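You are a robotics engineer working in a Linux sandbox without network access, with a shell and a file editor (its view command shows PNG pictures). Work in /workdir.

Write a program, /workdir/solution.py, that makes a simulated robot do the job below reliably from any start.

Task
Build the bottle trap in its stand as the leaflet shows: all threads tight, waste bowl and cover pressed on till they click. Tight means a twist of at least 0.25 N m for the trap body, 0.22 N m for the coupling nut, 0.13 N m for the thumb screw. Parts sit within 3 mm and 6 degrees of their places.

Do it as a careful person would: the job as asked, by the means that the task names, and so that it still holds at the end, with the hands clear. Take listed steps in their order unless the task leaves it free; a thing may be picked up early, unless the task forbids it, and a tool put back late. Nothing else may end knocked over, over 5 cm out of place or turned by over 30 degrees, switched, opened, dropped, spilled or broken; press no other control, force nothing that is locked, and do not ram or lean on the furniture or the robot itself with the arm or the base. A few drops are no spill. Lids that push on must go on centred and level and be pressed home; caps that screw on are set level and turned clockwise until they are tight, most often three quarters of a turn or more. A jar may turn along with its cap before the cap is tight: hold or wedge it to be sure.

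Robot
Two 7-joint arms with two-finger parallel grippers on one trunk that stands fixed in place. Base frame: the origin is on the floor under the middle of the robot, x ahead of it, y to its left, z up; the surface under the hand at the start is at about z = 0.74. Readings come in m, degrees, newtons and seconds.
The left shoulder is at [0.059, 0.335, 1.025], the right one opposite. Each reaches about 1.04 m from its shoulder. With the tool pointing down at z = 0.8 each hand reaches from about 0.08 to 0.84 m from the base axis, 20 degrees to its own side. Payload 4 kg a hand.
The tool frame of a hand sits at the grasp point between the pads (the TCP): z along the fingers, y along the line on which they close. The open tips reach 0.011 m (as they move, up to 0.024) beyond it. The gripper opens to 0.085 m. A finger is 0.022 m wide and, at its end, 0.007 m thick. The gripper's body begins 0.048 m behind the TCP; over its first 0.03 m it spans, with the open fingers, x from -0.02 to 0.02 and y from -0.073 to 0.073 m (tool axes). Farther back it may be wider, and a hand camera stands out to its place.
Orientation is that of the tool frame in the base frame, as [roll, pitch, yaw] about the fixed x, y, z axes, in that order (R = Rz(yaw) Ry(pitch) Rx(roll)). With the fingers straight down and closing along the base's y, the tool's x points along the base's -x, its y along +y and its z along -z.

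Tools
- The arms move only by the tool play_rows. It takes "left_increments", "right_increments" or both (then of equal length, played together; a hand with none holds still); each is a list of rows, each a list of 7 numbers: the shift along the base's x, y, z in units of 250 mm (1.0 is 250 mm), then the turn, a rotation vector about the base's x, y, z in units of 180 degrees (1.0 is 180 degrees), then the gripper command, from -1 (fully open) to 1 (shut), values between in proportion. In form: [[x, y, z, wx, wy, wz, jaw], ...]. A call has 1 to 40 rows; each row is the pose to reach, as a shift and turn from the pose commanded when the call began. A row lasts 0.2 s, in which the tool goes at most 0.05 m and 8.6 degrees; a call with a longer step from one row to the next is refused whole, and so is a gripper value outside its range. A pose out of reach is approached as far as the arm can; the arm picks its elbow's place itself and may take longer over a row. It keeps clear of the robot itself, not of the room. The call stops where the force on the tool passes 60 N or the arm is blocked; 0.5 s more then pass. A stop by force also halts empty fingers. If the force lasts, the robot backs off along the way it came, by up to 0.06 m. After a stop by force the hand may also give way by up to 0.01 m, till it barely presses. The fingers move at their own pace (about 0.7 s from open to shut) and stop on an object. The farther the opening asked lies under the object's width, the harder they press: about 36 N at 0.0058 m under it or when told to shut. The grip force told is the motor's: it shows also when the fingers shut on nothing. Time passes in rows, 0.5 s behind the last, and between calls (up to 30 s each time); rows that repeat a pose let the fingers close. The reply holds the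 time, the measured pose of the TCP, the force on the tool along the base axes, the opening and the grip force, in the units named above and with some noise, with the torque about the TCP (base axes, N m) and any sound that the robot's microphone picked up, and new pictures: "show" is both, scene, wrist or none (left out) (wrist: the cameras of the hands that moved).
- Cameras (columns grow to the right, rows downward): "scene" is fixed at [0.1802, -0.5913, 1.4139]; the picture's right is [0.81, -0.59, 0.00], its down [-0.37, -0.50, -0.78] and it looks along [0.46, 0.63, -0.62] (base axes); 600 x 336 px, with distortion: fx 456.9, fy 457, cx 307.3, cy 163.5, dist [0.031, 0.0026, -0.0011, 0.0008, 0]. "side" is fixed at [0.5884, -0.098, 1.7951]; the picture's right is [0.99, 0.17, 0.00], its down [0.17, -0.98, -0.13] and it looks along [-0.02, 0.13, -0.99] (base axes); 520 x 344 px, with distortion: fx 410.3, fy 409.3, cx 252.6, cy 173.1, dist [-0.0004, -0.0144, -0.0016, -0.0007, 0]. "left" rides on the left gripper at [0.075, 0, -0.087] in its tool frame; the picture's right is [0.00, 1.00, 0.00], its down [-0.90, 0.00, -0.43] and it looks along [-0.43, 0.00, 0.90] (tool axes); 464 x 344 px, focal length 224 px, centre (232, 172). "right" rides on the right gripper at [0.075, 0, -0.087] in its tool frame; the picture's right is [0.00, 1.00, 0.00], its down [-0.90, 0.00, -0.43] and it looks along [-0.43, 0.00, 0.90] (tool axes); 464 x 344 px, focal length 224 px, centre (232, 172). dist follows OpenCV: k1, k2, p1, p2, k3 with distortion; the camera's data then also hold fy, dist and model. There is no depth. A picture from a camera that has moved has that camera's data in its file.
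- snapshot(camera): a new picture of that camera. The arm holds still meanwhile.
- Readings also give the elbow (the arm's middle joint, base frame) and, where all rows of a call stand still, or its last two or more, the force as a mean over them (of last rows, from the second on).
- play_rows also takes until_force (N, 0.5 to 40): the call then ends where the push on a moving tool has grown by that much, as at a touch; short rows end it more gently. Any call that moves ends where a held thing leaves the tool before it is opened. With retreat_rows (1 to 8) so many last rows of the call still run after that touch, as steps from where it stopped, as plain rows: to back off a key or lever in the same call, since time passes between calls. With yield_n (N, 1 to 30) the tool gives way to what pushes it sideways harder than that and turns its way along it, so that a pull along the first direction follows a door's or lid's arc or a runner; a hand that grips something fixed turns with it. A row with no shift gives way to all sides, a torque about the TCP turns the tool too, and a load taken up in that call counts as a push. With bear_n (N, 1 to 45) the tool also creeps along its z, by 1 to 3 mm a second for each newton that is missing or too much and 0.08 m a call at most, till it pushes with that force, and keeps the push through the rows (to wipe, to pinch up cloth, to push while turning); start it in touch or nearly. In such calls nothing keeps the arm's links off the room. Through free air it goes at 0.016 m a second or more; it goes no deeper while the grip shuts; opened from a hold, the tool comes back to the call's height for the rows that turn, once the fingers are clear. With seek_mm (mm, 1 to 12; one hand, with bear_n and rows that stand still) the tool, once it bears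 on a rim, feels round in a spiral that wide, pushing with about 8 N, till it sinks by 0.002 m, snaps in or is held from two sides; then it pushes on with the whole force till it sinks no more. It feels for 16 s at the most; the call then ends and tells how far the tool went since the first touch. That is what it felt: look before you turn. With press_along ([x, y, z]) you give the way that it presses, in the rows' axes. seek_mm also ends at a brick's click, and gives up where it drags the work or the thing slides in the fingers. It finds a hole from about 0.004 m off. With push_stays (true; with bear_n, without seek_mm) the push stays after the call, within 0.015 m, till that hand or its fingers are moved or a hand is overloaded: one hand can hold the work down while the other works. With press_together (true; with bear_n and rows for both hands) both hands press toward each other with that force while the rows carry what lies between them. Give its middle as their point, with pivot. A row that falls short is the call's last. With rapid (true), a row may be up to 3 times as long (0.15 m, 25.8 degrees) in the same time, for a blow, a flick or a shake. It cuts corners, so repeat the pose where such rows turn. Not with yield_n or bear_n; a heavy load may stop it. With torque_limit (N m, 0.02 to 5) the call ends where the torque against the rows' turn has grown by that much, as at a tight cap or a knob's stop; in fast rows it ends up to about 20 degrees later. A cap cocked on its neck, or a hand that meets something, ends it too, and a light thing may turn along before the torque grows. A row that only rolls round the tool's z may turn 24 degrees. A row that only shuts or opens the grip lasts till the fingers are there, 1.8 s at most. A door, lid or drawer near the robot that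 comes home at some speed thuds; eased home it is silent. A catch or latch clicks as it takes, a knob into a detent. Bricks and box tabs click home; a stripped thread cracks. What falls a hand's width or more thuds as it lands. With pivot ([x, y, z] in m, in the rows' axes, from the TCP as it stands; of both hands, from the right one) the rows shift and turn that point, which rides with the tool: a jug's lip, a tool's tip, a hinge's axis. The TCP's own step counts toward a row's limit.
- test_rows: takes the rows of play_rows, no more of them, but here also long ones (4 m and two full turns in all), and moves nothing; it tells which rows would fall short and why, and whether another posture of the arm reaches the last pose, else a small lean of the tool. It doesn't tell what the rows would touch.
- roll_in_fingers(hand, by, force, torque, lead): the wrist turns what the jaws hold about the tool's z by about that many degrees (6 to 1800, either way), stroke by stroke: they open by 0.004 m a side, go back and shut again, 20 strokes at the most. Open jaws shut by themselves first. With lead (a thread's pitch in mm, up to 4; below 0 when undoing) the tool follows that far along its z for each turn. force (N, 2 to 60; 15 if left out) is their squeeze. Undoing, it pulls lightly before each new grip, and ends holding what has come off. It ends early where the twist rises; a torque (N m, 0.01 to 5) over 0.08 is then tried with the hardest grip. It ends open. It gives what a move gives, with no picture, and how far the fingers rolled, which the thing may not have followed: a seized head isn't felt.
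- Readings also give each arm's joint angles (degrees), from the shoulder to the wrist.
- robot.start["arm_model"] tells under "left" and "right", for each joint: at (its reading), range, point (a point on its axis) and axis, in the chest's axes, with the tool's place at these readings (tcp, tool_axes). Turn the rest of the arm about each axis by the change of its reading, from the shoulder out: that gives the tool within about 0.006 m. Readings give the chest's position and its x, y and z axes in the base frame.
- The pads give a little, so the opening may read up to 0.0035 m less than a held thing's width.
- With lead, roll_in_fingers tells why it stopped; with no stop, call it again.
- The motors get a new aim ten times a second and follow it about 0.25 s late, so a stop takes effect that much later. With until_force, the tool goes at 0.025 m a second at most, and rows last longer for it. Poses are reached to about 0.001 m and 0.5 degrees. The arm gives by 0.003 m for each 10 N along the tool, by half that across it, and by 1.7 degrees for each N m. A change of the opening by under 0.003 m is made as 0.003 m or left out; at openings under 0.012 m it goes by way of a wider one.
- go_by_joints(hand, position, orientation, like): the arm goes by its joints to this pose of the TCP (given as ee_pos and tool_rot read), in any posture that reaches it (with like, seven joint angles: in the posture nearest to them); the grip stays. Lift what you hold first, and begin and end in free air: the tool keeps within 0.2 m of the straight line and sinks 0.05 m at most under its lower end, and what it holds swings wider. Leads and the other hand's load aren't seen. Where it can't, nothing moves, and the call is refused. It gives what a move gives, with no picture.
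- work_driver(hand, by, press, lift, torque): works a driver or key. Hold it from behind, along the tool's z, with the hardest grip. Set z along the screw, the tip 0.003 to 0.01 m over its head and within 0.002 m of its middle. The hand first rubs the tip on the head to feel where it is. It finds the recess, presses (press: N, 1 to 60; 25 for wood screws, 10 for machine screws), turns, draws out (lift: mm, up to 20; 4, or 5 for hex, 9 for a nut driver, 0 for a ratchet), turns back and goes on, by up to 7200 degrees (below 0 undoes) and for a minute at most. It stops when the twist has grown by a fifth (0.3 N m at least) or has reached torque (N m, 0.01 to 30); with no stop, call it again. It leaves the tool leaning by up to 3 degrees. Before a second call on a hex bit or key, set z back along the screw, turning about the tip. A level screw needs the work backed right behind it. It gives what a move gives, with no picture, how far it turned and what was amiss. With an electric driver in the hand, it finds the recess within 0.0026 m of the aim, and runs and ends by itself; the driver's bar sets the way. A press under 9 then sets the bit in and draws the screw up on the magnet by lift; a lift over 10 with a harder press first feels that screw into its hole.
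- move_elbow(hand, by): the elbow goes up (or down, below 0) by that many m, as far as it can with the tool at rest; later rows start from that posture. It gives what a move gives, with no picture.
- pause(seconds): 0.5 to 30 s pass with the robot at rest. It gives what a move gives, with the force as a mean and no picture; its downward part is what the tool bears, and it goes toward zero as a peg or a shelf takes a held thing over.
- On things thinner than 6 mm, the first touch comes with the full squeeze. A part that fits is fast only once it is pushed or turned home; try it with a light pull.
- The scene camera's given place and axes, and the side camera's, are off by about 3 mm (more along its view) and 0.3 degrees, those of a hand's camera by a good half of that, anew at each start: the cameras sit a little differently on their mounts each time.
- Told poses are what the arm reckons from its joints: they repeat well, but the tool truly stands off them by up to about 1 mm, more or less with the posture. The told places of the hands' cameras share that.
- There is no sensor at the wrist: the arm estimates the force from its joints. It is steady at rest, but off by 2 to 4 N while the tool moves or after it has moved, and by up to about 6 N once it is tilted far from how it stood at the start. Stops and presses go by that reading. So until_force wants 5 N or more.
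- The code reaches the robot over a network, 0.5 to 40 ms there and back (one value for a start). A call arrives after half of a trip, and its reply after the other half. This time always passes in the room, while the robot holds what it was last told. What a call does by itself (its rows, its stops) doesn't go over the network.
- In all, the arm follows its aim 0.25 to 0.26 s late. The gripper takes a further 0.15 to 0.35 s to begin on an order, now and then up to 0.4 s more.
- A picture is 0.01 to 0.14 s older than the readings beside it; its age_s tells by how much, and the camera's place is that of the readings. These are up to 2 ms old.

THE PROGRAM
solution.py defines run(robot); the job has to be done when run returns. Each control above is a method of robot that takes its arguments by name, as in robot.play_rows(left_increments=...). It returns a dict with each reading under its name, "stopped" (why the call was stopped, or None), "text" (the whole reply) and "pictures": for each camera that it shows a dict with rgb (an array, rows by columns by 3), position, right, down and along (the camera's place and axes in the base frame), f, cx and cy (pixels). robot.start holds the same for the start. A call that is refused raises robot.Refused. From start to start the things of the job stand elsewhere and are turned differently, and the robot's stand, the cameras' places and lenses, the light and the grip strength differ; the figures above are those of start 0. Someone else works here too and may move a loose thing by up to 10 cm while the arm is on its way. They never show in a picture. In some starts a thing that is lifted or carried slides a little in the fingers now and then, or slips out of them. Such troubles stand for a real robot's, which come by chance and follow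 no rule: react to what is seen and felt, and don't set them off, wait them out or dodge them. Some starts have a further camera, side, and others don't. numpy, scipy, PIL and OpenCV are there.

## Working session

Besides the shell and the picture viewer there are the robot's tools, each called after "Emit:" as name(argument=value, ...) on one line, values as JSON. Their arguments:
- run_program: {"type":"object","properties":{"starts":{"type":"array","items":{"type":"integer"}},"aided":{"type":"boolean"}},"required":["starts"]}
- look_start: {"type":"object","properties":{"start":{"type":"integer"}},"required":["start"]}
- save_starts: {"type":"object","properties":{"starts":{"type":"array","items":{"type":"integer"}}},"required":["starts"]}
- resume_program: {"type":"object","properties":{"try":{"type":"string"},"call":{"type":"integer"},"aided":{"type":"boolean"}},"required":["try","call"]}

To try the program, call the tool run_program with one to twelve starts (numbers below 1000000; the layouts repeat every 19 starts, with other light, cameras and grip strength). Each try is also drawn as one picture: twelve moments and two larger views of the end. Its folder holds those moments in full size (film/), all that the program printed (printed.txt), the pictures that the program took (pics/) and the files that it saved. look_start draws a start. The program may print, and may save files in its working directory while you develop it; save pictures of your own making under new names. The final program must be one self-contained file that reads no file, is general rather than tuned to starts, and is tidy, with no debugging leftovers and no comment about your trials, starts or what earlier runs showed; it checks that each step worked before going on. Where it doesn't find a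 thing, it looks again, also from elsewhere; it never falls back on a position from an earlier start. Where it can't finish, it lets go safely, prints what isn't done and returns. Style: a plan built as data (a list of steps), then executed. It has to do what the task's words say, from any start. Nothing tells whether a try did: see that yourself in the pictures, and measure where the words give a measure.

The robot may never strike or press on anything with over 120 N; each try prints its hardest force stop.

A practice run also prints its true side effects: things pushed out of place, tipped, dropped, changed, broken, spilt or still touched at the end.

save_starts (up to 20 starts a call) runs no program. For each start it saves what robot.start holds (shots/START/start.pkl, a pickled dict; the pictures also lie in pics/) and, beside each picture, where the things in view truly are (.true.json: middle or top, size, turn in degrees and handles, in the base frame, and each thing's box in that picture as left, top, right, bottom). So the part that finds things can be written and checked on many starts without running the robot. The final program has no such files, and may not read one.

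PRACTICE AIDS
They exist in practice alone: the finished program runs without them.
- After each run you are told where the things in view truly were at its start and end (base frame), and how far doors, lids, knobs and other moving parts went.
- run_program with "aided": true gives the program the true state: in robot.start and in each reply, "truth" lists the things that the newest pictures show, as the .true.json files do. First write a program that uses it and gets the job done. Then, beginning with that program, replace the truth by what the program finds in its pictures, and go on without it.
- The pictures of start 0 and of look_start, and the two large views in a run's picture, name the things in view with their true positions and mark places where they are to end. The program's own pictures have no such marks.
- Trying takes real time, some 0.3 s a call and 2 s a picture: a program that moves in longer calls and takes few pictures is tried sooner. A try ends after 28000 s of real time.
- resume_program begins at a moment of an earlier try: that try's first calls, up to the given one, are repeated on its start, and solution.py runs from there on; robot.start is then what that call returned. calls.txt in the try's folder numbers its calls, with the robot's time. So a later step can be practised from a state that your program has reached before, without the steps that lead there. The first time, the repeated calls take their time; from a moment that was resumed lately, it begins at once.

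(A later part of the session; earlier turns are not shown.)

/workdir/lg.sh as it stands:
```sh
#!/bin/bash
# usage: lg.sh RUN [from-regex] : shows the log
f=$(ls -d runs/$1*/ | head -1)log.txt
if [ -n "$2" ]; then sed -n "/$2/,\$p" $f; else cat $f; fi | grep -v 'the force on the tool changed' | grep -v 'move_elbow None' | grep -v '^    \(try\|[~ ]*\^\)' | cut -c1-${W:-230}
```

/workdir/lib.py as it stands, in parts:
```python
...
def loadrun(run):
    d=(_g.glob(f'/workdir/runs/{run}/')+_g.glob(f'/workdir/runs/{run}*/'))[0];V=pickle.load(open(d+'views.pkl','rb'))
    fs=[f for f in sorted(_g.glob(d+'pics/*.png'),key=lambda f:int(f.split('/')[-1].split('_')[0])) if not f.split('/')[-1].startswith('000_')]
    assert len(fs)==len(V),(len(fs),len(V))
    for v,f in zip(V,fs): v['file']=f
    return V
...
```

View /workdir/v/a.png

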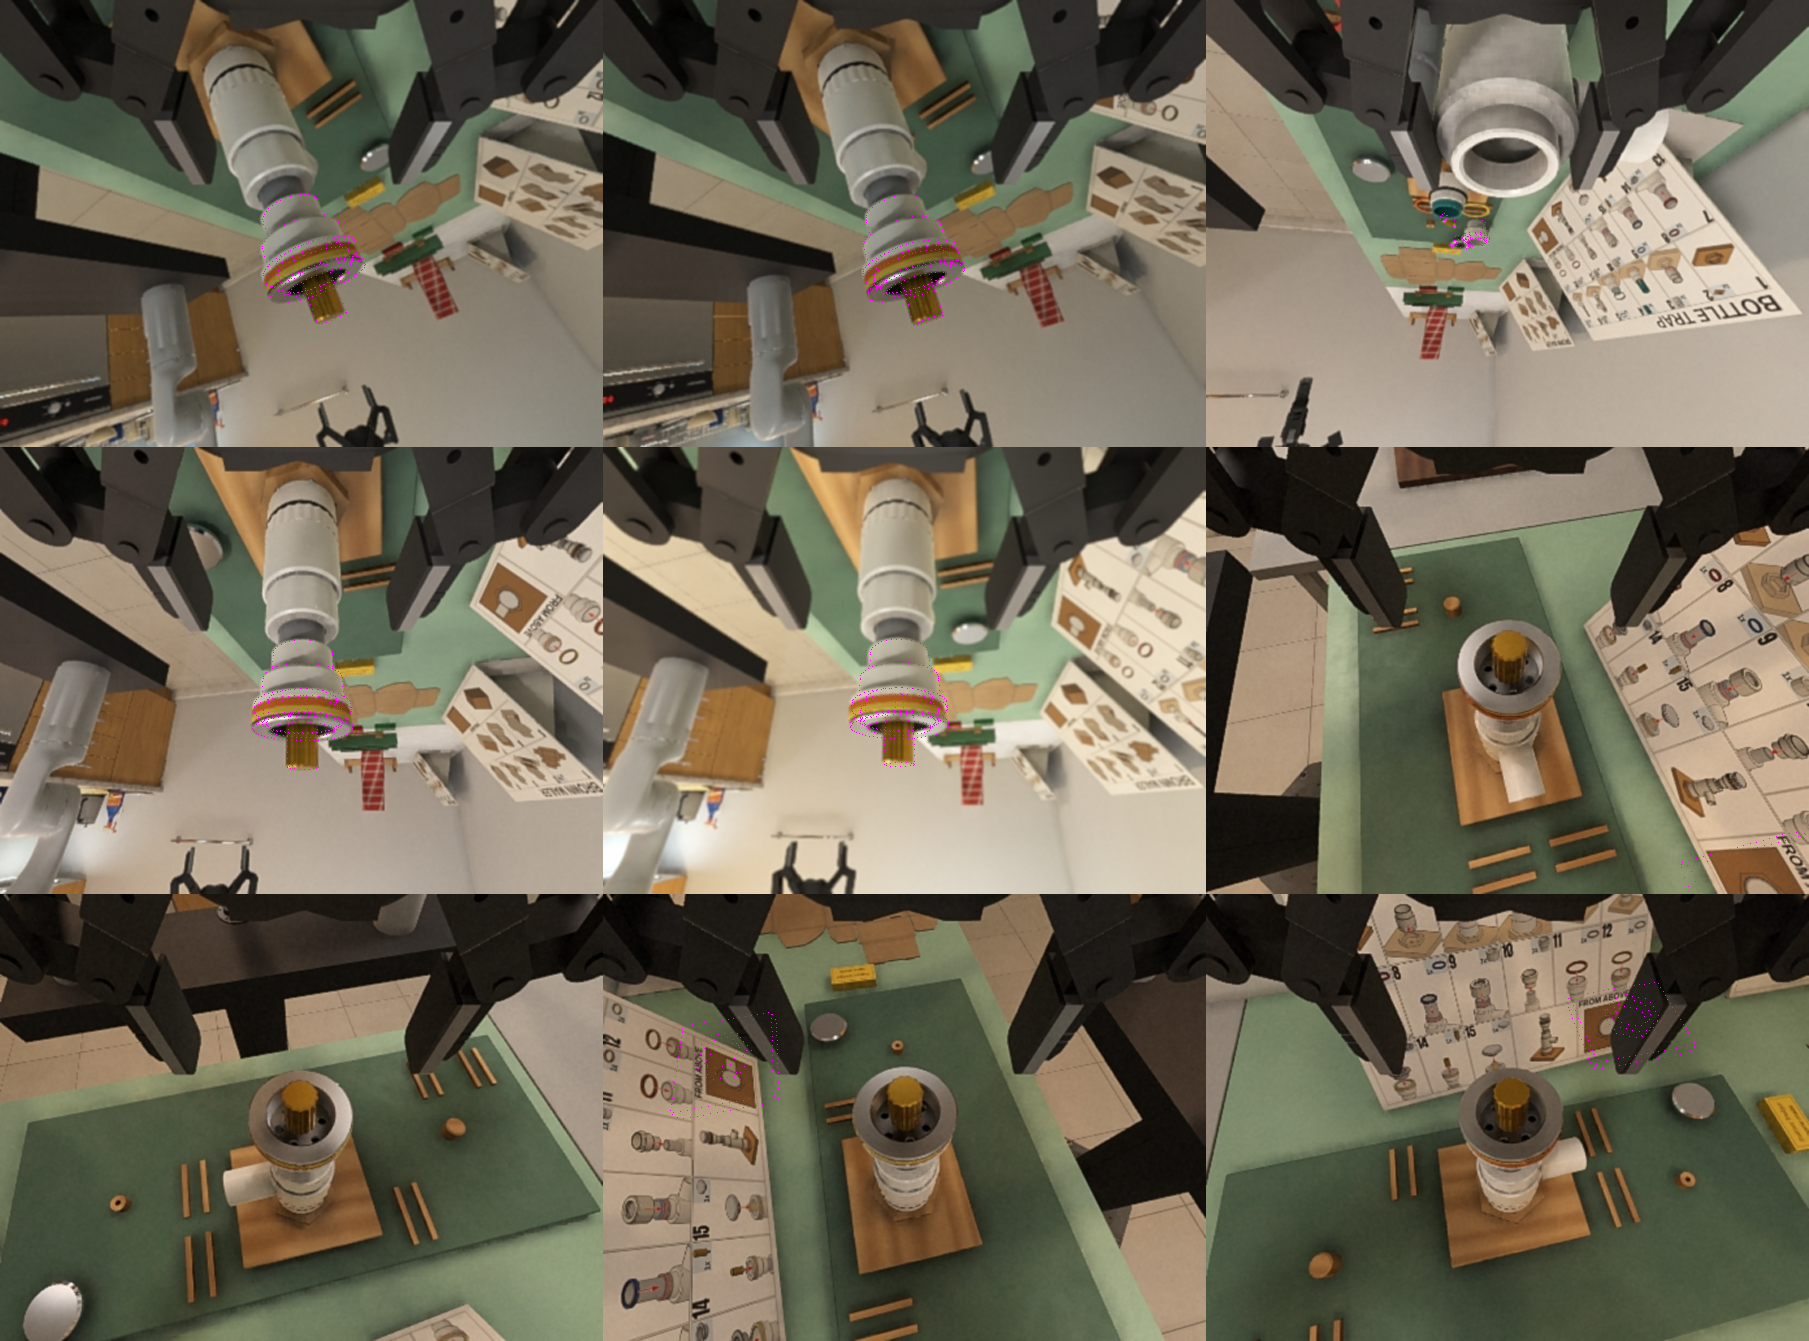

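```bash
cd /workdir && for s in 4 5 6; do echo == $s; W=150 ./lg.sh 055_start$s 'screw ==== thumb screw' | sed '/==== waste cover/,$d' | grep -a 'stroke\|####\|! play' | head -42; done
```

```text
== 4
1028 1353.6    stroke: twist 0.00 left 1890 r [ 634.6  -47.9 1017.3] F[-0.1  0.4  0.4] T[0.   0.19 0.11] w 27.6 g 0 yaw -108.0
1041 1372.9    stroke: twist 0.00 left 1620 r [ 634.4  -47.8 1016. ] F[-0.2  0.  -0.3] T[ 0.19 -0.03  0.04] w 27.6 g 0 yaw -109.5
1054 1392.1    stroke: twist 0.00 left 1350 r [ 635.2  -47.8 1015.2] F[-0.5 -0.2 -0.1] T[0.11 0.04 0.08] w 27.6 g 0 yaw -108.0
1067 1411.2    stroke: twist 0.00 left 1080 r [ 634.3  -48.2 1014.5] F[-0.5  1.6  1. ] T[-0.12  0.11  0.23] w 27.6 g 0 yaw -109.5
1080 1430.9    stroke: twist 0.00 left 810 r [ 635.3  -46.  1014.4] F[-0.1  0.9  0.1] T[0.   0.12 0.04] w 27.6 g 0 yaw -108.5
1093 1450.5    stroke: twist 0.00 left 540 r [ 634.3  -47.4 1013.1] F[-2.6 -0.4  1.8] T[ 0.29 -0.26  0.15] w 27.6 g 0 yaw -108.3
1106 1469.6    stroke: twist 0.00 left 270 r [ 635.8  -47.1 1013.4] F[-0.2 -1.6  0.6] T[0.22 0.19 0.13] w 27.6 g 0 yaw -108.6
1119 1490.8      ! play_rows stopped in row 15 (right hand): the torque grew by the amount asked; the commanded pose is now the measured on
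1132 1504.4    stroke: twist 0.08 left 11 r [ 634.6  -47.3 1011.9] F[-0.2  0.   2.1] T[0.09 0.13 0.14] w 27.6 g 0 yaw -97.1
1144 1520.0      ! play_rows stopped in row 7 (right hand): the torque grew by the amount asked; the commanded pose is now the measured one
1157 1533.7    stroke: twist 0.14 left 0 r [ 634.1  -46.9 1010.9] F[ 0.4 -0.4  0.7] T[0.23 0.14 0.23] w 27.6 g 0 yaw 132.1
1168 1547.3      ! play_rows stopped in row 18 (right hand): the torque grew by the amount asked; the commanded pose is now the measured on
1181 1561.1    stroke: twist 0.10 left 0 r [ 634.4  -47.6 1010.3] F[1.1 0.7 1.3] T[0.18 0.28 0.14] w 27.6 g 0 yaw 105.7
1193 1571.2      ! play_rows stopped in row 2 (right hand): the torque grew by the amount asked; the commanded pose is now the measured one
1206 1585.0    stroke: twist 0.09 left 0 r [ 633.7  -46.9 1011.1] F[-0.7  1.1 -0.2] T[-0.03  0.11  0.14] w 27.6 g 0 yaw 146.1
1225 1614.0    stroke: twist 0.28 left 0 r [ 633.8  -48.7 1009.9] F[2.4 0.3 3.9] T[0.04 0.38 0.12] w 27.6 g 0 yaw 57.6
1237 1627.3      ! play_rows stopped in row 7 (right hand): the torque grew by the amount asked; the commanded pose is now the measured one
1250 1640.9    stroke: twist 0.09 left 0 r [ 634.8  -47.1 1010.9] F[ 0.1 -0.8  0.2] T[0.11 0.14 0.17] w 27.6 g 0 yaw 134.4
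1262 1651.0      ! play_rows stopped in row 3 (right hand): the torque grew by the amount asked; the commanded pose is now the measured one
1275 1664.9    stroke: twist 0.19 left 0 r [ 634.3  -46.9 1010.7] F[0.1 0.9 2.8] T[0.04 0.15 0.26] w 27.6 g 0 yaw 141.0
== 5
 947 1247.2    stroke: twist 0.00 left 1890 r [ 637.6  -48.5 1017.1] F[ 0.4  1.8 -0.6] T[-0.26 -0.01 -0.08] w 27.8 g 0 yaw -108.9
 960 1266.1    stroke: twist 0.00 left 1620 r [ 636.7  -48.4 1015.6] F[-0.2  1.4 -0.8] T[-0.15 -0.25  0.  ] w 27.8 g 0 yaw -108.9
 972 1284.6    stroke: twist 0.00 left 1350 r [ 637.3  -48.7 1016.1] F[ 0.4  0.7 -0.7] T[-0.17 -0.1  -0.07] w 27.8 g 0 yaw -109.0
 985 1303.7    stroke: twist 0.00 left 1079 r [ 636.3  -48.5 1015.4] F[ 0.8  1.4 -0.3] T[-0.25  0.1  -0.05] w 27.8 g 0 yaw -108.9
 998 1322.6    stroke: twist 0.00 left 809 r [ 636.8  -48.4 1014.3] F[ 0.6  0.4 -0.5] T[-0.05 -0.02 -0.1 ] w 27.8 g 0 yaw -109.1
1011 1343.1    stroke: twist 0.00 left 539 r [ 637.2  -49.1 1012.5] F[ 0.3  0.  -0.5] T[-0.1  -0.12  0.08] w 27.8 g 0 yaw -109.0
1024 1362.4    stroke: twist 0.00 left 269 r [ 637.5  -49.7 1013.1] F[ 0.1  1.  -1. ] T[-0.16 -0.17  0.18] w 27.8 g 0 yaw -109.2
1035 1381.1      ! play_rows stopped in row 6 (right hand): the torque grew by the amount asked; the commanded pose is now the measured one
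1048 1394.9    stroke: twist 0.04 left 32 r [ 637.7  -49.  1012.2] F[ 0.7  0.6 -0.4] T[-0.06 -0.03  0.07] w 27.8 g 0 yaw -75.5
1060 1411.9      ! play_rows stopped in row 12 (right hand): the torque grew by the amount asked; the commanded pose is now the measured on
1073 1425.7    stroke: twist 0.07 left 0 r [ 637.   -48.1 1011. ] F[ 0.6  1.5 -1.5] T[-0.17  0.03  0.12] w 27.8 g 0 yaw 119.0
1085 1436.9      ! play_rows stopped in row 6 (right hand): the torque grew by the amount asked; the commanded pose is now the measured one
1098 1450.7    stroke: twist 0.09 left 0 r [ 637.   -48.4 1010.8] F[-0.5  2.1 -0.3] T[-0.29 -0.16  0.09] w 27.8 g 0 yaw 136.7
1110 1462.0      ! play_rows stopped in row 5 (right hand): the torque grew by the amount asked; the commanded pose is now the measured one
1123 1475.8    stroke: twist 0.10 left 0 r [ 636.7  -48.5 1010.9] F[-0.6  0.6 -0.5] T[ 0.06 -0.04  0.09] w 27.8 g 0 yaw 137.1
1135 1485.7      ! play_rows stopped in row 3 (right hand): the torque grew by the amount asked; the commanded pose is now the measured one
1148 1499.5    stroke: twist 0.14 left 0 r [ 637.2  -48.3 1011.1] F[ 0.6  1.1 -0.1] T[-0.09 -0.1  -0.02] w 27.8 g 0 yaw 144.5
1160 1511.7      ! play_rows stopped in row 10 (right hand): the torque grew by the amount asked; the commanded pose is now the measured on
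1168 1520.0    stroke: twist 0.12 left 0 r [ 636.2  -47.7 1010.8] F[-0.6  0.4 -0.4] T[-0.06 -0.33  0.05] w 27.8 g 0 yaw 134.5
1175 1526.3      ! play_rows stopped in row 2 (right hand): the torque grew by the amount asked; the commanded pose is now the measured one
1188 1540.1    stroke: twist 0.01 left 0 r [ 637.   -47.4 1011. ] F[ 0.   1.3 -0.1] T[-0.21 -0.08  0.08] w 27.8 g 0 yaw 145.2
1200 1549.8      ! play_rows stopped in row 3 (right hand): the torque grew by the amount asked; the commanded pose is now the measured one
1205 1554.7    stroke: twist 0.19 left 0 r [ 636.4  -48.5 1011.1] F[ 0.1  1.6 -1.2] T[-0.12  0.   -0.02] w 27.8 g 0 yaw 156.8
1212 1561.0      ! play_rows stopped in row 3 (right hand): the torque grew by the amount asked; the commanded pose is now the measured one
1225 1574.7    stroke: twist 0.11 left 0 r [ 636.5  -48.2 1011.3] F[ 0.3  0.4 -0.4] T[-0.19 -0.11  0.08] w 27.8 g 0 yaw 143.7
1228 1578.4  recover #### Trouble('the thumb screw is not tight')
1272 1643.0    stroke: twist 0.14 left 0 r [ 636.1  -49.3 1009.5] F[1.3 1.5 1.3] T[-0.1   0.06  0.05] w 27.8 g 0 yaw 56.8
1284 1655.2      ! play_rows stopped in row 5 (right hand): the torque grew by the amount asked; the commanded pose is now the measured one
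1288 1659.1    stroke: twist 0.08 left 0 r [ 636.6  -48.2 1011.6] F[ 0.4  1.8 -1. ] T[-0.23 -0.02  0.24] w 27.8 g 0 yaw 150.5
1296 1666.9      ! play_rows stopped in row 5 (right hand): the torque grew by the amount asked; the commanded pose is now the measured one
1309 1680.6    stroke: twist 0.09 left 0 r [ 636.5  -48.2 1010.7] F[ 0.9  0.9 -0.1] T[-0.29 -0.1   0.01] w 27.8 g 0 yaw 137.4
1321 1692.1      ! play_rows stopped in row 6 (right hand): the torque grew by the amount asked; the commanded pose is now the measured one
1334 1705.8    stroke: twist 0.08 left 0 r [ 635.9  -48.1 1010.8] F[ 0.5  0.7 -1.1] T[-0.03 -0.08  0.06] w 27.8 g 0 yaw 133.4
1346 1716.6      ! play_rows stopped in row 4 (right hand): the torque grew by the amount asked; the commanded pose is now the measured one
1359 1730.3    stroke: twist 0.17 left 0 r [ 636.6  -48.7 1010.4] F[1.5 1.  0.4] T[-0.11  0.17 -0.12] w 27.8 g 0 yaw 140.1
1369 1738.8      ! play_rows stopped in row 3 (right hand): the torque grew by the amount asked; the commanded pose is now the measured one
1382 1752.5    stroke: twist 0.13 left 0 r [ 636.9  -48.2 1011.8] F[ 0.8  0.6 -2.1] T[-0.19  0.02  0.15] w 27.8 g 0 yaw 145.0
1394 1768.6      ! play_rows stopped in row 12 (right hand): the torque grew by the amount asked; the commanded pose is now the measured on
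1407 1783.8    stroke: twist 0.11 left 0 r [ 636.6  -49.4 1010.7] F[ 0.6 -0.2 -0.3] T[-0.06 -0.21 -0.04] w 27.8 g 0 yaw 120.2
1419 1794.0      ! play_rows stopped in row 2 (right hand): the torque grew by the amount asked; the commanded pose is now the measured one
1423 1797.8    stroke: twist 0.14 left 0 r [ 635.6  -48.1 1011.9] F[ 0.3  0.7 -0.3] T[-0.14 -0.11  0.07] w 27.8 g 0 yaw 158.6
1444 1825.8    stroke: twist 0.07 left 0 r [ 635.7  -49.  1009.6] F[2.6 1.  1.9] T[-0.24  0.1   0.  ] w 27.8 g 0 yaw 56.5
== 6
 990 1282.3  recover #### TowerMoved('the waste strainer is not where it was')
1046 1361.7    stroke: twist 0.00 left 1889 l [ 587.7   50.  1017.3] F[ 0.3  1.  -0.7] T[-0.17  0.26  0.1 ] w 27.5 g 0 yaw -164.1
1059 1379.8    stroke: twist 0.00 left 1619 l [ 586.7   50.5 1016.4] F[-0.2  1.9 -0.4] T[-0.2   0.3  -0.05] w 27.5 g 0 yaw -163.3
1072 1398.2    stroke: twist 0.00 left 1349 l [ 586.7   50.8 1016.5] F[-0.9  1.8 -1.3] T[-0.1   0.05  0.08] w 27.5 g 0 yaw -163.6
1079 1412.3    stroke: twist 0.00 left 1079 l [ 586.1   50.9 1015. ] F[-0.4  0.7 -1.7] T[-0.04  0.09  0.15] w 27.5 g 0 yaw -163.5
1092 1430.8    stroke: twist 0.00 left 809 l [ 586.4   50.8 1015.2] F[-0.4  1.1 -2.1] T[-0.16  0.15  0.12] w 27.5 g 0 yaw -163.6
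1105 1449.4    stroke: twist 0.00 left 539 l [ 586.8   52.2 1012.3] F[-1.2  0.1 -1.4] T[-0.07  0.01 -0.07] w 27.5 g 0 yaw -164.1
1118 1467.8    stroke: twist 0.00 left 269 l [ 586.7   50.8 1012.7] F[ 0.4  1.5 -1.1] T[-0.3   0.21 -0.03] w 27.5 g 0 yaw -163.1
1131 1489.3      ! play_rows stopped in row 20 (left hand): the torque grew by the amount asked; the commanded pose is now the measured one
1141 1499.7    stroke: twist 0.12 left 4 l [ 586.4   50.7 1011.8] F[-1.   0.7 -2.6] T[-0.06  0.19  0.21] w 27.5 g 0 yaw -158.5
1153 1512.9      ! play_rows stopped in row 2 (left hand): the torque grew by the amount asked; the commanded pose is now the measured one
1166 1526.7    stroke: twist 0.18 left 0 l [ 587.4   51.4 1012. ] F[-0.7  1.2 -0.8] T[-0.08  0.04  0.  ] w 27.2 g 0 yaw 91.0
1173 1535.3      ! play_rows stopped in row 10 (left hand): the torque grew by the amount asked; the commanded pose is now the measured one
1186 1549.0    stroke: twist 0.12 left 0 l [ 588.9   51.8 1010.8] F[-0.8  1.1 -1.5] T[-0.3   0.11  0.1 ] w 27.2 g 0 yaw 69.4
1198 1558.8      ! play_rows stopped in row 2 (left hand): the torque grew by the amount asked; the commanded pose is now the measured one
1211 1572.6    stroke: twist 0.07 left 0 l [ 587.8   51.9 1011.2] F[-1.   0.3 -1.5] T[-0.16 -0.01  0.13] w 27.5 g 0 yaw 91.4
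1223 1582.0      ! play_rows stopped in row 2 (left hand): the torque grew by the amount asked; the commanded pose is now the measured one
1236 1595.7    stroke: twist 0.02 left 0 l [ 587.4   51.7 1011.7] F[-0.8  0.4 -2.1] T[-0.01  0.11  0.  ] w 27.5 g 0 yaw 91.9
1247 1604.8      ! play_rows stopped in row 3 (left hand): the torque grew by the amount asked; the commanded pose is now the measured one
1260 1618.5    stroke: twist 0.09 left 0 l [ 587.7   52.2 1011.5] F[-0.1  0.4 -1.2] T[-0.09  0.11  0.08] w 27.2 g 0 yaw 89.2
1270 1627.0      ! play_rows stopped in row 3 (left hand): the torque grew by the amount asked; the commanded pose is now the measured one
1278 1635.2    stroke: twist 0.15 left 0 l [ 587.2   52.  1011.8] F[-0.3  0.6 -1.5] T[-0.28  0.05  0.2 ] w 27.2 g 0 yaw 96.8
1290 1645.2      ! play_rows stopped in row 4 (left hand): the torque grew by the amount asked; the commanded pose is now the measured one
1303 1658.9    stroke: twist 0.12 left 0 l [ 588.    52.  1011.3] F[ 0.5  1.1 -1.4] T[-0.13  0.18  0.14] w 27.5 g 0 yaw 85.9
1315 1668.9      ! play_rows stopped in row 3 (left hand): the torque grew by the amount asked; the commanded pose is now the measured one
1323 1677.1    stroke: twist 0.19 left 0 l [ 587.8   51.9 1012.1] F[-0.5  1.6 -0.7] T[-0.13  0.07  0.21] w 27.5 g 0 yaw 96.6
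```

```bash
cd /workdir && ls runs/055_start4 | head -20; cat runs/055_start4/printed.txt | tail -20; cat > w4.py <<'E'
from lib import *
for run in ['055_start4','055_start5','055_start6']:
  V=loadrun(run);last=None
  for v in V:
    t=v['truth'];k=tuple((n[:12],t[n]['yaw'],t[n]['foot_top_z'][0]) for n in ('thumb screw','waste strainer','waste bowl','dip pipe','trap body'))
    if t['thumb screw']['foot_top_z'][0]>0.9 and k!=last: print(run,v['call'],k)
    last=k
print(V[-1]['truth']['thumb screw'])
E
python3 w4.py; ls old | head -80
```

```text
calls.txt
film
film.png
log.txt
pics
printed.txt
solution.py
states.pkl
views.pkl
The bottle trap is built.
055_start4 930 (('thumb screw', 137.0, 1.002), ('waste strain', -173.0, 0.967), ('waste bowl', -138.0, 0.934), ('dip pipe', -112.0, 0.825), ('trap body', -88.0, 0.821))
055_start4 973 (('thumb screw', -102.0, 1.0), ('waste strain', -173.0, 0.967), ('waste bowl', -138.0, 0.934), ('dip pipe', -112.0, 0.825), ('trap body', -88.0, 0.821))
055_start4 987 (('thumb screw', -102.0, 0.964), ('waste strain', -172.0, 0.967), ('waste bowl', -138.0, 0.934), ('dip pipe', -111.0, 0.825), ('trap body', -88.0, 0.821))
055_start4 1015 (('thumb screw', -102.0, 0.964), ('waste strain', -172.0, 0.966), ('waste bowl', -138.0, 0.934), ('dip pipe', -111.0, 0.825), ('trap body', -88.0, 0.821))
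055_start4 1285 (('thumb screw', -132.0, 0.958), ('waste strain', 170.0, 0.967), ('waste bowl', -139.0, 0.934), ('dip pipe', -113.0, 0.825), ('trap body', -89.0, 0.821))
055_start5 889 (('thumb screw', 164.0, 0.997), ('waste strain', -74.0, 0.967), ('waste bowl', -68.0, 0.934), ('dip pipe', -114.0, 0.825), ('trap body', -88.0, 0.821))
055_start5 900 (('thumb screw', 164.0, 0.964), ('waste strain', -73.0, 0.967), ('waste bowl', -68.0, 0.934), ('dip pipe', -113.0, 0.825), ('trap body', -87.0, 0.821))
055_start5 927 (('thumb screw', 165.0, 0.964), ('waste strain', -73.0, 0.967), ('waste bowl', -68.0, 0.934), ('dip pipe', -113.0, 0.825), ('trap body', -87.0, 0.821))
055_start5 1237 (('thumb screw', 148.0, 0.958), ('waste strain', -87.0, 0.967), ('waste bowl', -69.0, 0.934), ('dip pipe', -115.0, 0.825), ('trap body', -88.0, 0.821))
055_start5 1471 (('thumb screw', 126.0, 0.958), ('waste strain', -98.0, 0.967), ('waste bowl', -70.0, 0.934), ('dip pipe', -116.0, 0.825), ('trap body', -88.0, 0.821))
055_start6 963 (('thumb screw', -148.0, 0.999), ('waste strain', 155.0, 0.967), ('waste bowl', -72.0, 0.934), ('dip pipe', -115.0, 0.825), ('trap body', -89.0, 0.821))
055_start6 976 (('thumb screw', -148.0, 0.964), ('waste strain', 156.0, 0.967), ('waste bowl', -72.0, 0.934), ('dip pipe', -114.0, 0.825), ('trap body', -89.0, 0.821))
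055_start6 1332 (('thumb screw', 178.0, 0.958), ('waste strain', 139.0, 0.967), ('waste bowl', -74.0, 0.934), ('dip pipe', -116.0, 0.825), ('trap body', -90.0, 0.821))
055_start6 1422 (('thumb screw', 178.0, 0.958), ('waste strain', 140.0, 0.967), ('waste bowl', -73.0, 0.934), ('dip pipe', -116.0, 0.825), ('trap body', -89.0, 0.821))
{'name': 'thumb screw', 'centre': [0.587, 0.05, 0.979], 'size': [0.018, 0.018, 0.043], 'yaw': 178.0, 'tilt': 0, 'foot_top_z': [0.958, 1.001]}
df1.py
df2.py
e1.py
e10.py
e2.py
e3.py
e4.py
e5.py
e6.py
e7.py
e8.py
e9.py
t1.py
t10.py
t12.py
t2.py
t3.py
t4.py
t5.py
t6.py
t7.py
t8.py
t9.py
u1.py
u10.py
u2.py
u3.py
u4.py
u5.py
u6.py
u7.py
x1.py
x2.py
x3.py
xs.py
```

```bash
cd /workdir && grep -l 'roll_in_fingers' old/*.py *.py src_bak*/*.py runs/*/solution.py 2>/dev/null | head -20; for d in runs/0[23]*_start* runs/04[0-4]_start*; do if grep -aq -i 'screw' $d/printed.txt $d/log.txt 2>/dev/null; then echo $d $(tail -1 $d/calls.txt | cut -c1-60); fi; done | tail -30
```

```text
old/e8.py
runs/008_start7/solution.py
runs/020_start7/solution.py
runs/020_start7 608 833.7 s snapshot
runs/028_start7 45 104.1 s play_rows
runs/029_start7 153 226.0 s play_rows
runs/030_start7 150 208.0 s play_rows
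runs/032_start7 124 189.1 s play_rows
runs/034_start7 139 203.2 s snapshot
runs/035_start7 157 229.6 s snapshot
runs/036_start7 121 179.9 s play_rows
runs/037_start7 235 342.4 s play_rows
runs/039_start7 281 374.1 s play_rows
runs/040_start7 264 353.9 s snapshot
runs/041_start7 70 133.6 s play_rows
runs/042_start7 1357 1871.3 s pause
runs/044_start0 996 1261.6 s pause
runs/044_start1 157 244.8 s pause
runs/044_start2 364 510.6 s pause
runs/044_start3 387 548.4 s pause
```

```bash
cd /workdir && W=200 ./lg.sh 042_start7 'screw ==== thumb screw' | head -60; sed -n '/def stroke/,/# -- troubles/p' runs/042_start7/solution.py | head -50; cat old/e8.py | head -80
```

```text
def run(robot):
    L,R=resumed(robot);T=TRUTH
    def mean(tag,n=8):
        v=[]
        for i in range(n):
            o=robot.pause(seconds=0.5 if i%2 else 2);v.append([o['right_ft_torque'][2],o['left_ft_torque'][2]])
        v=np.array(v);print(tag,'R',v[:,0],'mean %.3f'%v[:,0].mean(),'L mean %.3f sd %.3f'%(v[:,1].mean(),v[:,1].std()))
    def spin(d,step=8,**kw):
        n=int(np.ceil(abs(d)/step));a=R.aim;y0=heading(R.pose[:3,0])
        s=R.play([turned_about(a,a[:3,3],turn(EZ,-d*(i+1)/n)) for i in range(n)],**kw);print('spin',d,kw,'went %.1f'%wrap(y0-heading(R.pose[:3,0])),R.torque,(s or '')[:90],[l for l in R.reply['text'].split('\n') if 'heard' in l])
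    R.set_opening(0.03);spin(10);mean('free cw');R.set_opening(0);mean('grip');tr(robot,'thumb screw')
    for lim in (0.08,0.12,0.16,0.2,0.25):
        spin(40,4,torque_limit=lim);mean('held',6);R.set_opening(0.03);mean('open',6);tr(robot,'thumb screw');R.set_opening(0)
    R.set_opening(0.03);spin(-60,20);R.set_opening(0)
    spin(120,10);mean('held',6);R.set_opening(0.03);mean('open',6);tr(robot,'thumb screw','waste bowl')
    spin(-120,20)
    o=robot.roll_in_fingers(hand='right',by=90,force=60,torque=0.3,lead=1);print(o['text'][-400:]);tr(robot,'thumb screw','waste bowl')
```

```bash
cd /workdir && grep -a -i -n 'screw' runs/020_start7/printed.txt | head -40; tail -30 runs/020_start7/printed.txt | cut -c1-220; grep -n -B12 -A12 'roll_in_fingers' runs/020_start7/solution.py | tail -70
```

```text
4:    thumb screw [0.587, 0.001, 0.979] yaw 23.0 tilt 0 [0.958, 1.001]
8:    thumb screw [0.587, 0.001, 0.979] yaw 0.0 tilt 0 [0.958, 1.001]
12:    thumb screw [0.587, 0.001, 0.979] yaw 0.0 tilt 0 [0.958, 1.001]
16:    thumb screw [0.587, 0.001, 0.979] yaw -2.0 tilt 0 [0.958, 1.001]
20:    thumb screw [0.587, 0.001, 0.979] yaw -18.0 tilt 0 [0.958, 1.001]
24:    thumb screw [0.586, 0.001, 0.979] yaw -23.0 tilt 0 [0.958, 1.001]
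29:    thumb screw [0.586, 0.001, 0.979] yaw -32.0 tilt 0 [0.958, 1.001]
44:    thumb screw [0.586, 0.001, 0.979] yaw -35.0 tilt 0 [0.958, 1.001]
    thumb screw [0.587, 0.001, 0.979] yaw -2.0 tilt 0 [0.958, 1.001]
spin 40 {'torque_limit': 0.2} went 17.6 [ 0.14  0.17 -0.27] stopped in row 6 (right hand): the torque grew by the amount asked; the commanded pose is  []
held R [-0.07 -0.05 -0.18 -0.15 -0.26 -0.27] mean -0.163 L mean 0.428 sd 0.082
open R [-0.16 -0.17 -0.17 -0.17 -0.17 -0.17] mean -0.168 L mean 0.422 sd 0.007
    thumb screw [0.587, 0.001, 0.979] yaw -18.0 tilt 0 [0.958, 1.001]
spin 40 {'torque_limit': 0.25} went 7.2 [ 0.16  0.5  -0.27] stopped in row 3 (right hand): the torque grew by the amount asked; the commanded pose is  []
held R [-0.26 -0.08 -0.16 -0.17 -0.22 -0.1 ] mean -0.165 L mean 0.420 sd 0.054
open R [-0.17 -0.17 -0.16 -0.16 -0.16 -0.17] mean -0.165 L mean 0.432 sd 0.007
    thumb screw [0.586, 0.001, 0.979] yaw -23.0 tilt 0 [0.958, 1.001]
spin -60 {} went -60.6 [ 0.1   0.3  -0.23]  []
spin 120 {} went 119.6 [0.12 0.37 0.1 ]  []
held R [-0.17  0.01 -0.13 -0.03 -0.02 -0.21] mean -0.092 L mean 0.398 sd 0.081
open R [-0.13 -0.13 -0.13 -0.13 -0.13 -0.13] mean -0.130 L mean 0.448 sd 0.011
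    thumb screw [0.586, 0.001, 0.979] yaw -32.0 tilt 0 [0.958, 1.001]
    waste bowl [0.586, 0.001, 0.958] yaw -9.0 tilt 0 [0.934, 0.982]
spin -120 {} went -119.9 [ 0.14  0.05 -0.18]  []
, 0.1, 91.4]
right_force: [2.3, -0.4, -1.1]
right_mean force: [2.15, -0.45, -1.24]
right_ft_torque: [0.13, 0.24, -0.32]
right_width: 0.0264
right_grasp_force: 0.1
right_joint angles: [25.4, 48.9, -21.2, 39.8, 15.8, 93.4, 52.6]
right_elbow: [0.3481, -0.2, 1.3032]
chest position: [0.0001, -0.0001, 1.0247]
chest axes: [[1.0, 0.0, 0.0], [0.0, 1.0, 0.0], [0.0, 0.0, 1.0]]
fingers rolled: 90.0
strokes: 2
    thumb screw [0.586, 0.001, 0.979] yaw -35.0 tilt 0 [0.958, 1.001]
    waste bowl [0.586, 0.001, 0.958] yaw -9.0 tilt 0 [0.934, 0.982]
350-        for i in range(n):
351-            o=robot.pause(seconds=0.5 if i%2 else 2);v.append([o['right_ft_torque'][2],o['left_ft_torque'][2]])
352-        v=np.array(v);print(tag,'R',v[:,0],'mean %.3f'%v[:,0].mean(),'L mean %.3f sd %.3f'%(v[:,1].mean(),v[:,1].std()))
353-    def spin(d,step=8,**kw):
354-        n=int(np.ceil(abs(d)/step));a=R.aim;y0=heading(R.pose[:3,0])
355-        s=R.play([turned_about(a,a[:3,3],turn(EZ,-d*(i+1)/n)) for i in range(n)],**kw);print('spin',d,kw,'went %.1f'%wrap(y0-heading(R.pose[:3,0])),R.torque,(s or '')[:90],[l for l in R.reply['text'].split('\n') if 'heard' in l])
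356-    R.set_opening(0.03);spin(10);mean('free cw');R.set_opening(0);mean('grip');tr(robot,'thumb screw')
357-    for lim in (0.08,0.12,0.16,0.2,0.25):
358-        spin(40,4,torque_limit=lim);mean('held',6);R.set_opening(0.03);mean('open',6);tr(robot,'thumb screw');R.set_opening(0)
359-    R.set_opening(0.03);spin(-60,20);R.set_opening(0)
360-    spin(120,10);mean('held',6);R.set_opening(0.03);mean('open',6);tr(robot,'thumb screw','waste bowl')
361-    spin(-120,20)
362:    o=robot.roll_in_fingers(hand='right',by=90,force=60,torque=0.3,lead=1);print(o['text'][-400:]);tr(robot,'thumb screw','waste bowl')
```

```bash
cd /workdir && head -22 runs/020_start7/printed.txt | cut -c1-200; for r in 016 017 018 019; do echo == $r; grep -a 'thumb screw' runs/${r}_start7/printed.txt | cut -c1-120 | head -30; done; grep -a -B1 -A1 'thumb screw' runs/019_start7/printed.txt | cut -c1-220 | tail -40
```

```text
spin 10 {} went 10.0 [ 0.17  0.25 -0.14]  []
free cw R [-0.14 -0.14 -0.14 -0.14 -0.14 -0.14 -0.14 -0.14] mean -0.140 L mean 0.444 sd 0.009
grip R [-0.02 -0.19 -0.18 -0.03 -0.08 -0.17 -0.12 -0.07] mean -0.107 L mean 0.450 sd 0.065
    thumb screw [0.587, 0.001, 0.979] yaw 23.0 tilt 0 [0.958, 1.001]
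spin 40 {'torque_limit': 0.08} went 23.1 [ 0.34  0.19 -0.34] stopped in row 7 (right hand): the torque grew by the amount asked; the commanded pose is  []
held R [-0.26 -0.32 -0.12 -0.15 -0.31 -0.23] mean -0.232 L mean 0.507 sd 0.068
open R [-0.23 -0.23 -0.23 -0.23 -0.23 -0.23] mean -0.230 L mean 0.512 sd 0.011
    thumb screw [0.587, 0.001, 0.979] yaw 0.0 tilt 0 [0.958, 1.001]
spin 40 {'torque_limit': 0.12} went 0.8 [ 0.43  0.21 -0.25] stopped in row 2 (right hand): the torque grew by the amount asked; the commanded pose is  []
held R [-0.29 -0.2  -0.26 -0.3  -0.15 -0.1 ] mean -0.217 L mean 0.475 sd 0.066
open R [-0.21 -0.2  -0.21 -0.21 -0.21 -0.2 ] mean -0.207 L mean 0.480 sd 0.010
    thumb screw [0.587, 0.001, 0.979] yaw 0.0 tilt 0 [0.958, 1.001]
spin 40 {'torque_limit': 0.16} went 1.5 [ 0.17  0.14 -0.19] stopped in row 2 (right hand): the torque grew by the amount asked; the commanded pose is  []
held R [-0.05 -0.12 -0.17 -0.08 -0.18 -0.24] mean -0.140 L mean 0.488 sd 0.058
open R [-0.15 -0.15 -0.15 -0.15 -0.15 -0.16] mean -0.152 L mean 0.508 sd 0.012
    thumb screw [0.587, 0.001, 0.979] yaw -2.0 tilt 0 [0.958, 1.001]
spin 40 {'torque_limit': 0.2} went 17.6 [ 0.14  0.17 -0.27] stopped in row 6 (right hand): the torque grew by the amount asked; the commanded pose is  []
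held R [-0.07 -0.05 -0.18 -0.15 -0.26 -0.27] mean -0.163 L mean 0.428 sd 0.082
open R [-0.16 -0.17 -0.17 -0.17 -0.17 -0.17] mean -0.168 L mean 0.422 sd 0.007
    thumb screw [0.587, 0.001, 0.979] yaw -18.0 tilt 0 [0.958, 1.001]
spin 40 {'torque_limit': 0.25} went 7.2 [ 0.16  0.5  -0.27] stopped in row 3 (right hand): the torque grew by the amount asked; the commanded pose is  []
held R [-0.26 -0.08 -0.16 -0.17 -0.22 -0.1 ] mean -0.165 L mean 0.420 sd 0.054
== 016
{'name': 'thumb screw', 'centre': [0.549, -0.219, 0.799], 'size': [0.018, 0.018, 0.043], 'yaw': -106.0, 'tilt': 0, 'foot
{'name': 'thumb screw', 'centre': [0.552, -0.219, 0.779], 'size': [0.018, 0.018, 0.043], 'yaw': -111.0, 'tilt': 0, 'foot
== 017
pick thumb screw r [ 549.8 -218.   815. ] yaw -0.0 F [ 1.1 -0.8  1. ] T [ 0.18  0.13 -0.1 ] w 17.6 g 35.6 q7 137.7
    thumb screw [0.588, 0.002, 0.985] yaw -103.0 tilt 0 [0.964, 1.007]
    thumb screw [0.587, 0.001, 0.985] yaw 158.0 tilt 0 [0.963, 1.006]
    thumb screw [0.585, 0.002, 0.985] yaw 58.0 tilt 1 [0.963, 1.006]
    thumb screw [0.587, 0.003, 0.984] yaw -42.0 tilt 0 [0.963, 1.006]
    thumb screw [0.587, 0.001, 0.984] yaw -142.0 tilt 0 [0.962, 1.006]
    thumb screw [0.587, 0.001, 0.984] yaw 118.0 tilt 0 [0.962, 1.005]
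    thumb screw [0.587, 0.001, 0.983] yaw 18.0 tilt 0 [0.962, 1.005]
    thumb screw [0.587, 0.001, 0.983] yaw -82.0 tilt 0 [0.962, 1.005]
    thumb screw [0.587, 0.001, 0.983] yaw 178.0 tilt 0 [0.961, 1.004]
    thumb screw [0.587, 0.001, 0.983] yaw 78.0 tilt 0 [0.961, 1.004]
    thumb screw [0.587, 0.0, 0.982] yaw -22.0 tilt 0 [0.961, 1.004]
    thumb screw [0.586, 0.001, 0.982] yaw -122.0 tilt 0 [0.961, 1.004]
    thumb screw [0.587, 0.001, 0.982] yaw 138.0 tilt 0 [0.96, 1.003]
    thumb screw [0.587, 0.001, 0.982] yaw 38.0 tilt 0 [0.96, 1.003]
    thumb screw [0.587, 0.001, 0.981] yaw -62.0 tilt 0 [0.96, 1.003]
    thumb screw [0.587, 0.001, 0.981] yaw -162.0 tilt 0 [0.959, 1.002]
    thumb screw [0.586, 0.001, 0.981] yaw 98.0 tilt 0 [0.959, 1.002]
    thumb screw [0.586, 0.001, 0.98] yaw -2.0 tilt 0 [0.959, 1.002]
    thumb screw [0.587, 0.001, 0.98] yaw -102.0 tilt 0 [0.959, 1.002]
    thumb screw [0.587, 0.001, 0.98] yaw 158.0 tilt 0 [0.958, 1.001]
    thumb screw [0.587, 0.001, 0.98] yaw 58.0 tilt 0 [0.958, 1.001]
    thumb screw [0.587, 0.001, 0.979] yaw -42.0 tilt 0 [0.958, 1.001]
    thumb screw [0.587, 0.0, 0.979] yaw -141.0 tilt 0 [0.958, 1.001]
    thumb screw [0.586, 0.001, 0.979] yaw 121.0 tilt 0 [0.958, 1.001]
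    thumb screw [0.587, 0.001, 0.979] yaw 23.0 tilt 0 [0.958, 1.001]
    thumb screw [0.587, 0.001, 0.979] yaw 20.0 tilt 0 [0.958, 1.001]
    thumb screw [0.587, 0.002, 0.979] yaw 17.0 tilt 0 [0.958, 1.001]
    thumb screw [0.587, 0.001, 0.979] yaw 14.0 tilt 0 [0.958, 1.001]
    thumb screw [0.587, 0.002, 0.979] yaw 11.0 tilt 0 [0.958, 1.001]
== 018
    thumb screw [0.611, -0.03, 0.98] yaw 27.0 tilt 11 [0.957, 1.004]
    thumb screw [0.611, -0.03, 0.98] yaw 27.0 tilt 11 [0.957, 1.004]
    thumb screw [0.611, -0.03, 0.98] yaw 27.0 tilt 11 [0.957, 1.004]
    thumb screw [0.611, -0.03, 0.98] yaw 27.0 tilt 11 [0.957, 1.004]
    thumb screw [0.611, -0.03, 0.98] yaw 27.0 tilt 11 [0.957, 1.004]
    thumb screw [0.61, -0.03, 0.98] yaw 27.0 tilt 11 [0.957, 1.004]
    thumb screw [0.611, -0.03, 0.98] yaw 27.0 tilt 11 [0.957, 1.004]
    thumb screw [0.61, -0.03, 0.98] yaw 27.0 tilt 11 [0.957, 1.004]
    thumb screw [0.61, -0.03, 0.98] yaw 27.0 tilt 11 [0.957, 1.004]
    thumb screw [0.61, -0.03, 0.98] yaw 27.0 tilt 11 [0.957, 1.004]
    thumb screw [0.61, -0.031, 0.98] yaw 27.0 tilt 11 [0.957, 1.004]
    thumb screw [0.609, -0.03, 0.98] yaw 27.0 tilt 11 [0.957, 1.004]
    thumb screw [0.609, -0.031, 0.98] yaw 27.0 tilt 11 [0.957, 1.004]
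    thumb screw [0.61, -0.031, 0.98] yaw 27.0 tilt 11 [0.957, 1.004]
    thumb screw [0.609, -0.031, 0.98] yaw 27.0 tilt 11 [0.957, 1.004]
    thumb screw [0.609, -0.031, 0.98] yaw 27.0 tilt 11 [0.957, 1.004]
    thumb screw [0.608, -0.031, 0.981] yaw 27.0 tilt 11 [0.958, 1.004]
    thumb screw [0.608, -0.031, 0.98] yaw 27.0 tilt 11 [0.957, 1.004]
    thumb screw [0.608, -0.031, 0.981] yaw 27.0 tilt 11 [0.958, 1.004]
    thumb screw [0.608, -0.031, 0.981] yaw 27.0 tilt 11 [0.958, 1.004]
    thumb screw [0.607, -0.031, 0.981] yaw 27.0 tilt 11 [0.958, 1.004]
    thumb screw [0.608, -0.031, 0.981] yaw 27.0 tilt 11 [0.958, 1.003]
    thumb screw [0.608, -0.031, 0.981] yaw 27.0 tilt 11 [0.958, 1.004]
    thumb screw [0.607, -0.031, 0.981] yaw 27.0 tilt 11 [0.958, 1.004]
    thumb screw [0.607, -0.031, 0.981] yaw 27.0 tilt 11 [0.958, 1.004]
== 019
    thumb screw [0.587, 0.001, 0.979] yaw 7.0 tilt 0 [0.958, 1.001]
    thumb screw [0.587, 0.001, 0.979] yaw -7.0 tilt 0 [0.958, 1.001]
    thumb screw [0.587, 0.001, 0.979] yaw -13.0 tilt 0 [0.958, 1.001]
    thumb screw [0.587, 0.001, 0.979] yaw -25.0 tilt 0 [0.958, 1.001]
    thumb screw [0.587, 0.001, 0.979] yaw -27.0 tilt 0 [0.958, 1.001]
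    thumb screw [0.587, 0.001, 0.979] yaw -29.0 tilt 0 [0.958, 1.001]
    thumb screw [0.587, 0.001, 0.979] yaw -29.0 tilt 0 [0.958, 1.001]
    thumb screw [0.587, 0.001, 0.979] yaw -29.0 tilt 0 [0.958, 1.001]
t 3 [ 0.02  0.15 -0.13] [1.1  0.18 0.4 ] [ 2.3  0.6 -1.5] []
    thumb screw [0.587, 0.001, 0.979] yaw 7.0 tilt 0 [0.958, 1.001]
    waste bowl [0.587, 0.001, 0.958] yaw -7.0 tilt 0 [0.934, 0.982]
--
t 7 [ 0.22  0.38 -0.08] [1.13 0.12 0.35] [ 3.1 -1.7 -2.3] []
    thumb screw [0.587, 0.001, 0.979] yaw -7.0 tilt 0 [0.958, 1.001]
    waste bowl [0.587, 0.001, 0.958] yaw -7.0 tilt 0 [0.934, 0.982]
--
t 11 [ 0.14  0.19 -0.12] [1.16 0.14 0.39] [ 1.8 -0.8 -0.9] []
    thumb screw [0.587, 0.001, 0.979] yaw -13.0 tilt 0 [0.958, 1.001]
    waste bowl [0.587, 0.001, 0.958] yaw -8.0 tilt 0 [0.934, 0.982]
--
t 15 [0.1  0.08 0.01] [1.08 0.09 0.32] [ 1.4 -0.9 -0.1] []
    thumb screw [0.587, 0.001, 0.979] yaw -25.0 tilt 0 [0.958, 1.001]
    waste bowl [0.587, 0.001, 0.958] yaw -8.0 tilt 0 [0.934, 0.982]
--
t 19 [ 0.11  0.18 -0.05] [ 1.07 -0.02  0.46] [ 1.6 -0.7 -0.9] []
    thumb screw [0.587, 0.001, 0.979] yaw -27.0 tilt 0 [0.958, 1.001]
    waste bowl [0.587, 0.001, 0.958] yaw -7.0 tilt 0 [0.934, 0.982]
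--
t 23 [0.26 0.1  0.  ] [1.08 0.05 0.39] [ 1.1 -1.2 -0.8] []
    thumb screw [0.587, 0.001, 0.979] yaw -29.0 tilt 0 [0.958, 1.001]
    waste bowl [0.587, 0.001, 0.958] yaw -8.0 tilt 0 [0.934, 0.982]
--
    waste cover [0.59, -0.21, 0.765] yaw 71.0 tilt 0 [0.756, 0.775]
    thumb screw [0.587, 0.001, 0.979] yaw -29.0 tilt 0 [0.958, 1.001]
    waste bowl [0.587, 0.001, 0.958] yaw -7.0 tilt 0 [0.934, 0.982]
--
    waste cover [0.587, 0.001, 0.999] yaw 72.0 tilt 0 [0.99, 1.009]
    thumb screw [0.587, 0.001, 0.979] yaw -29.0 tilt 0 [0.958, 1.001]
```

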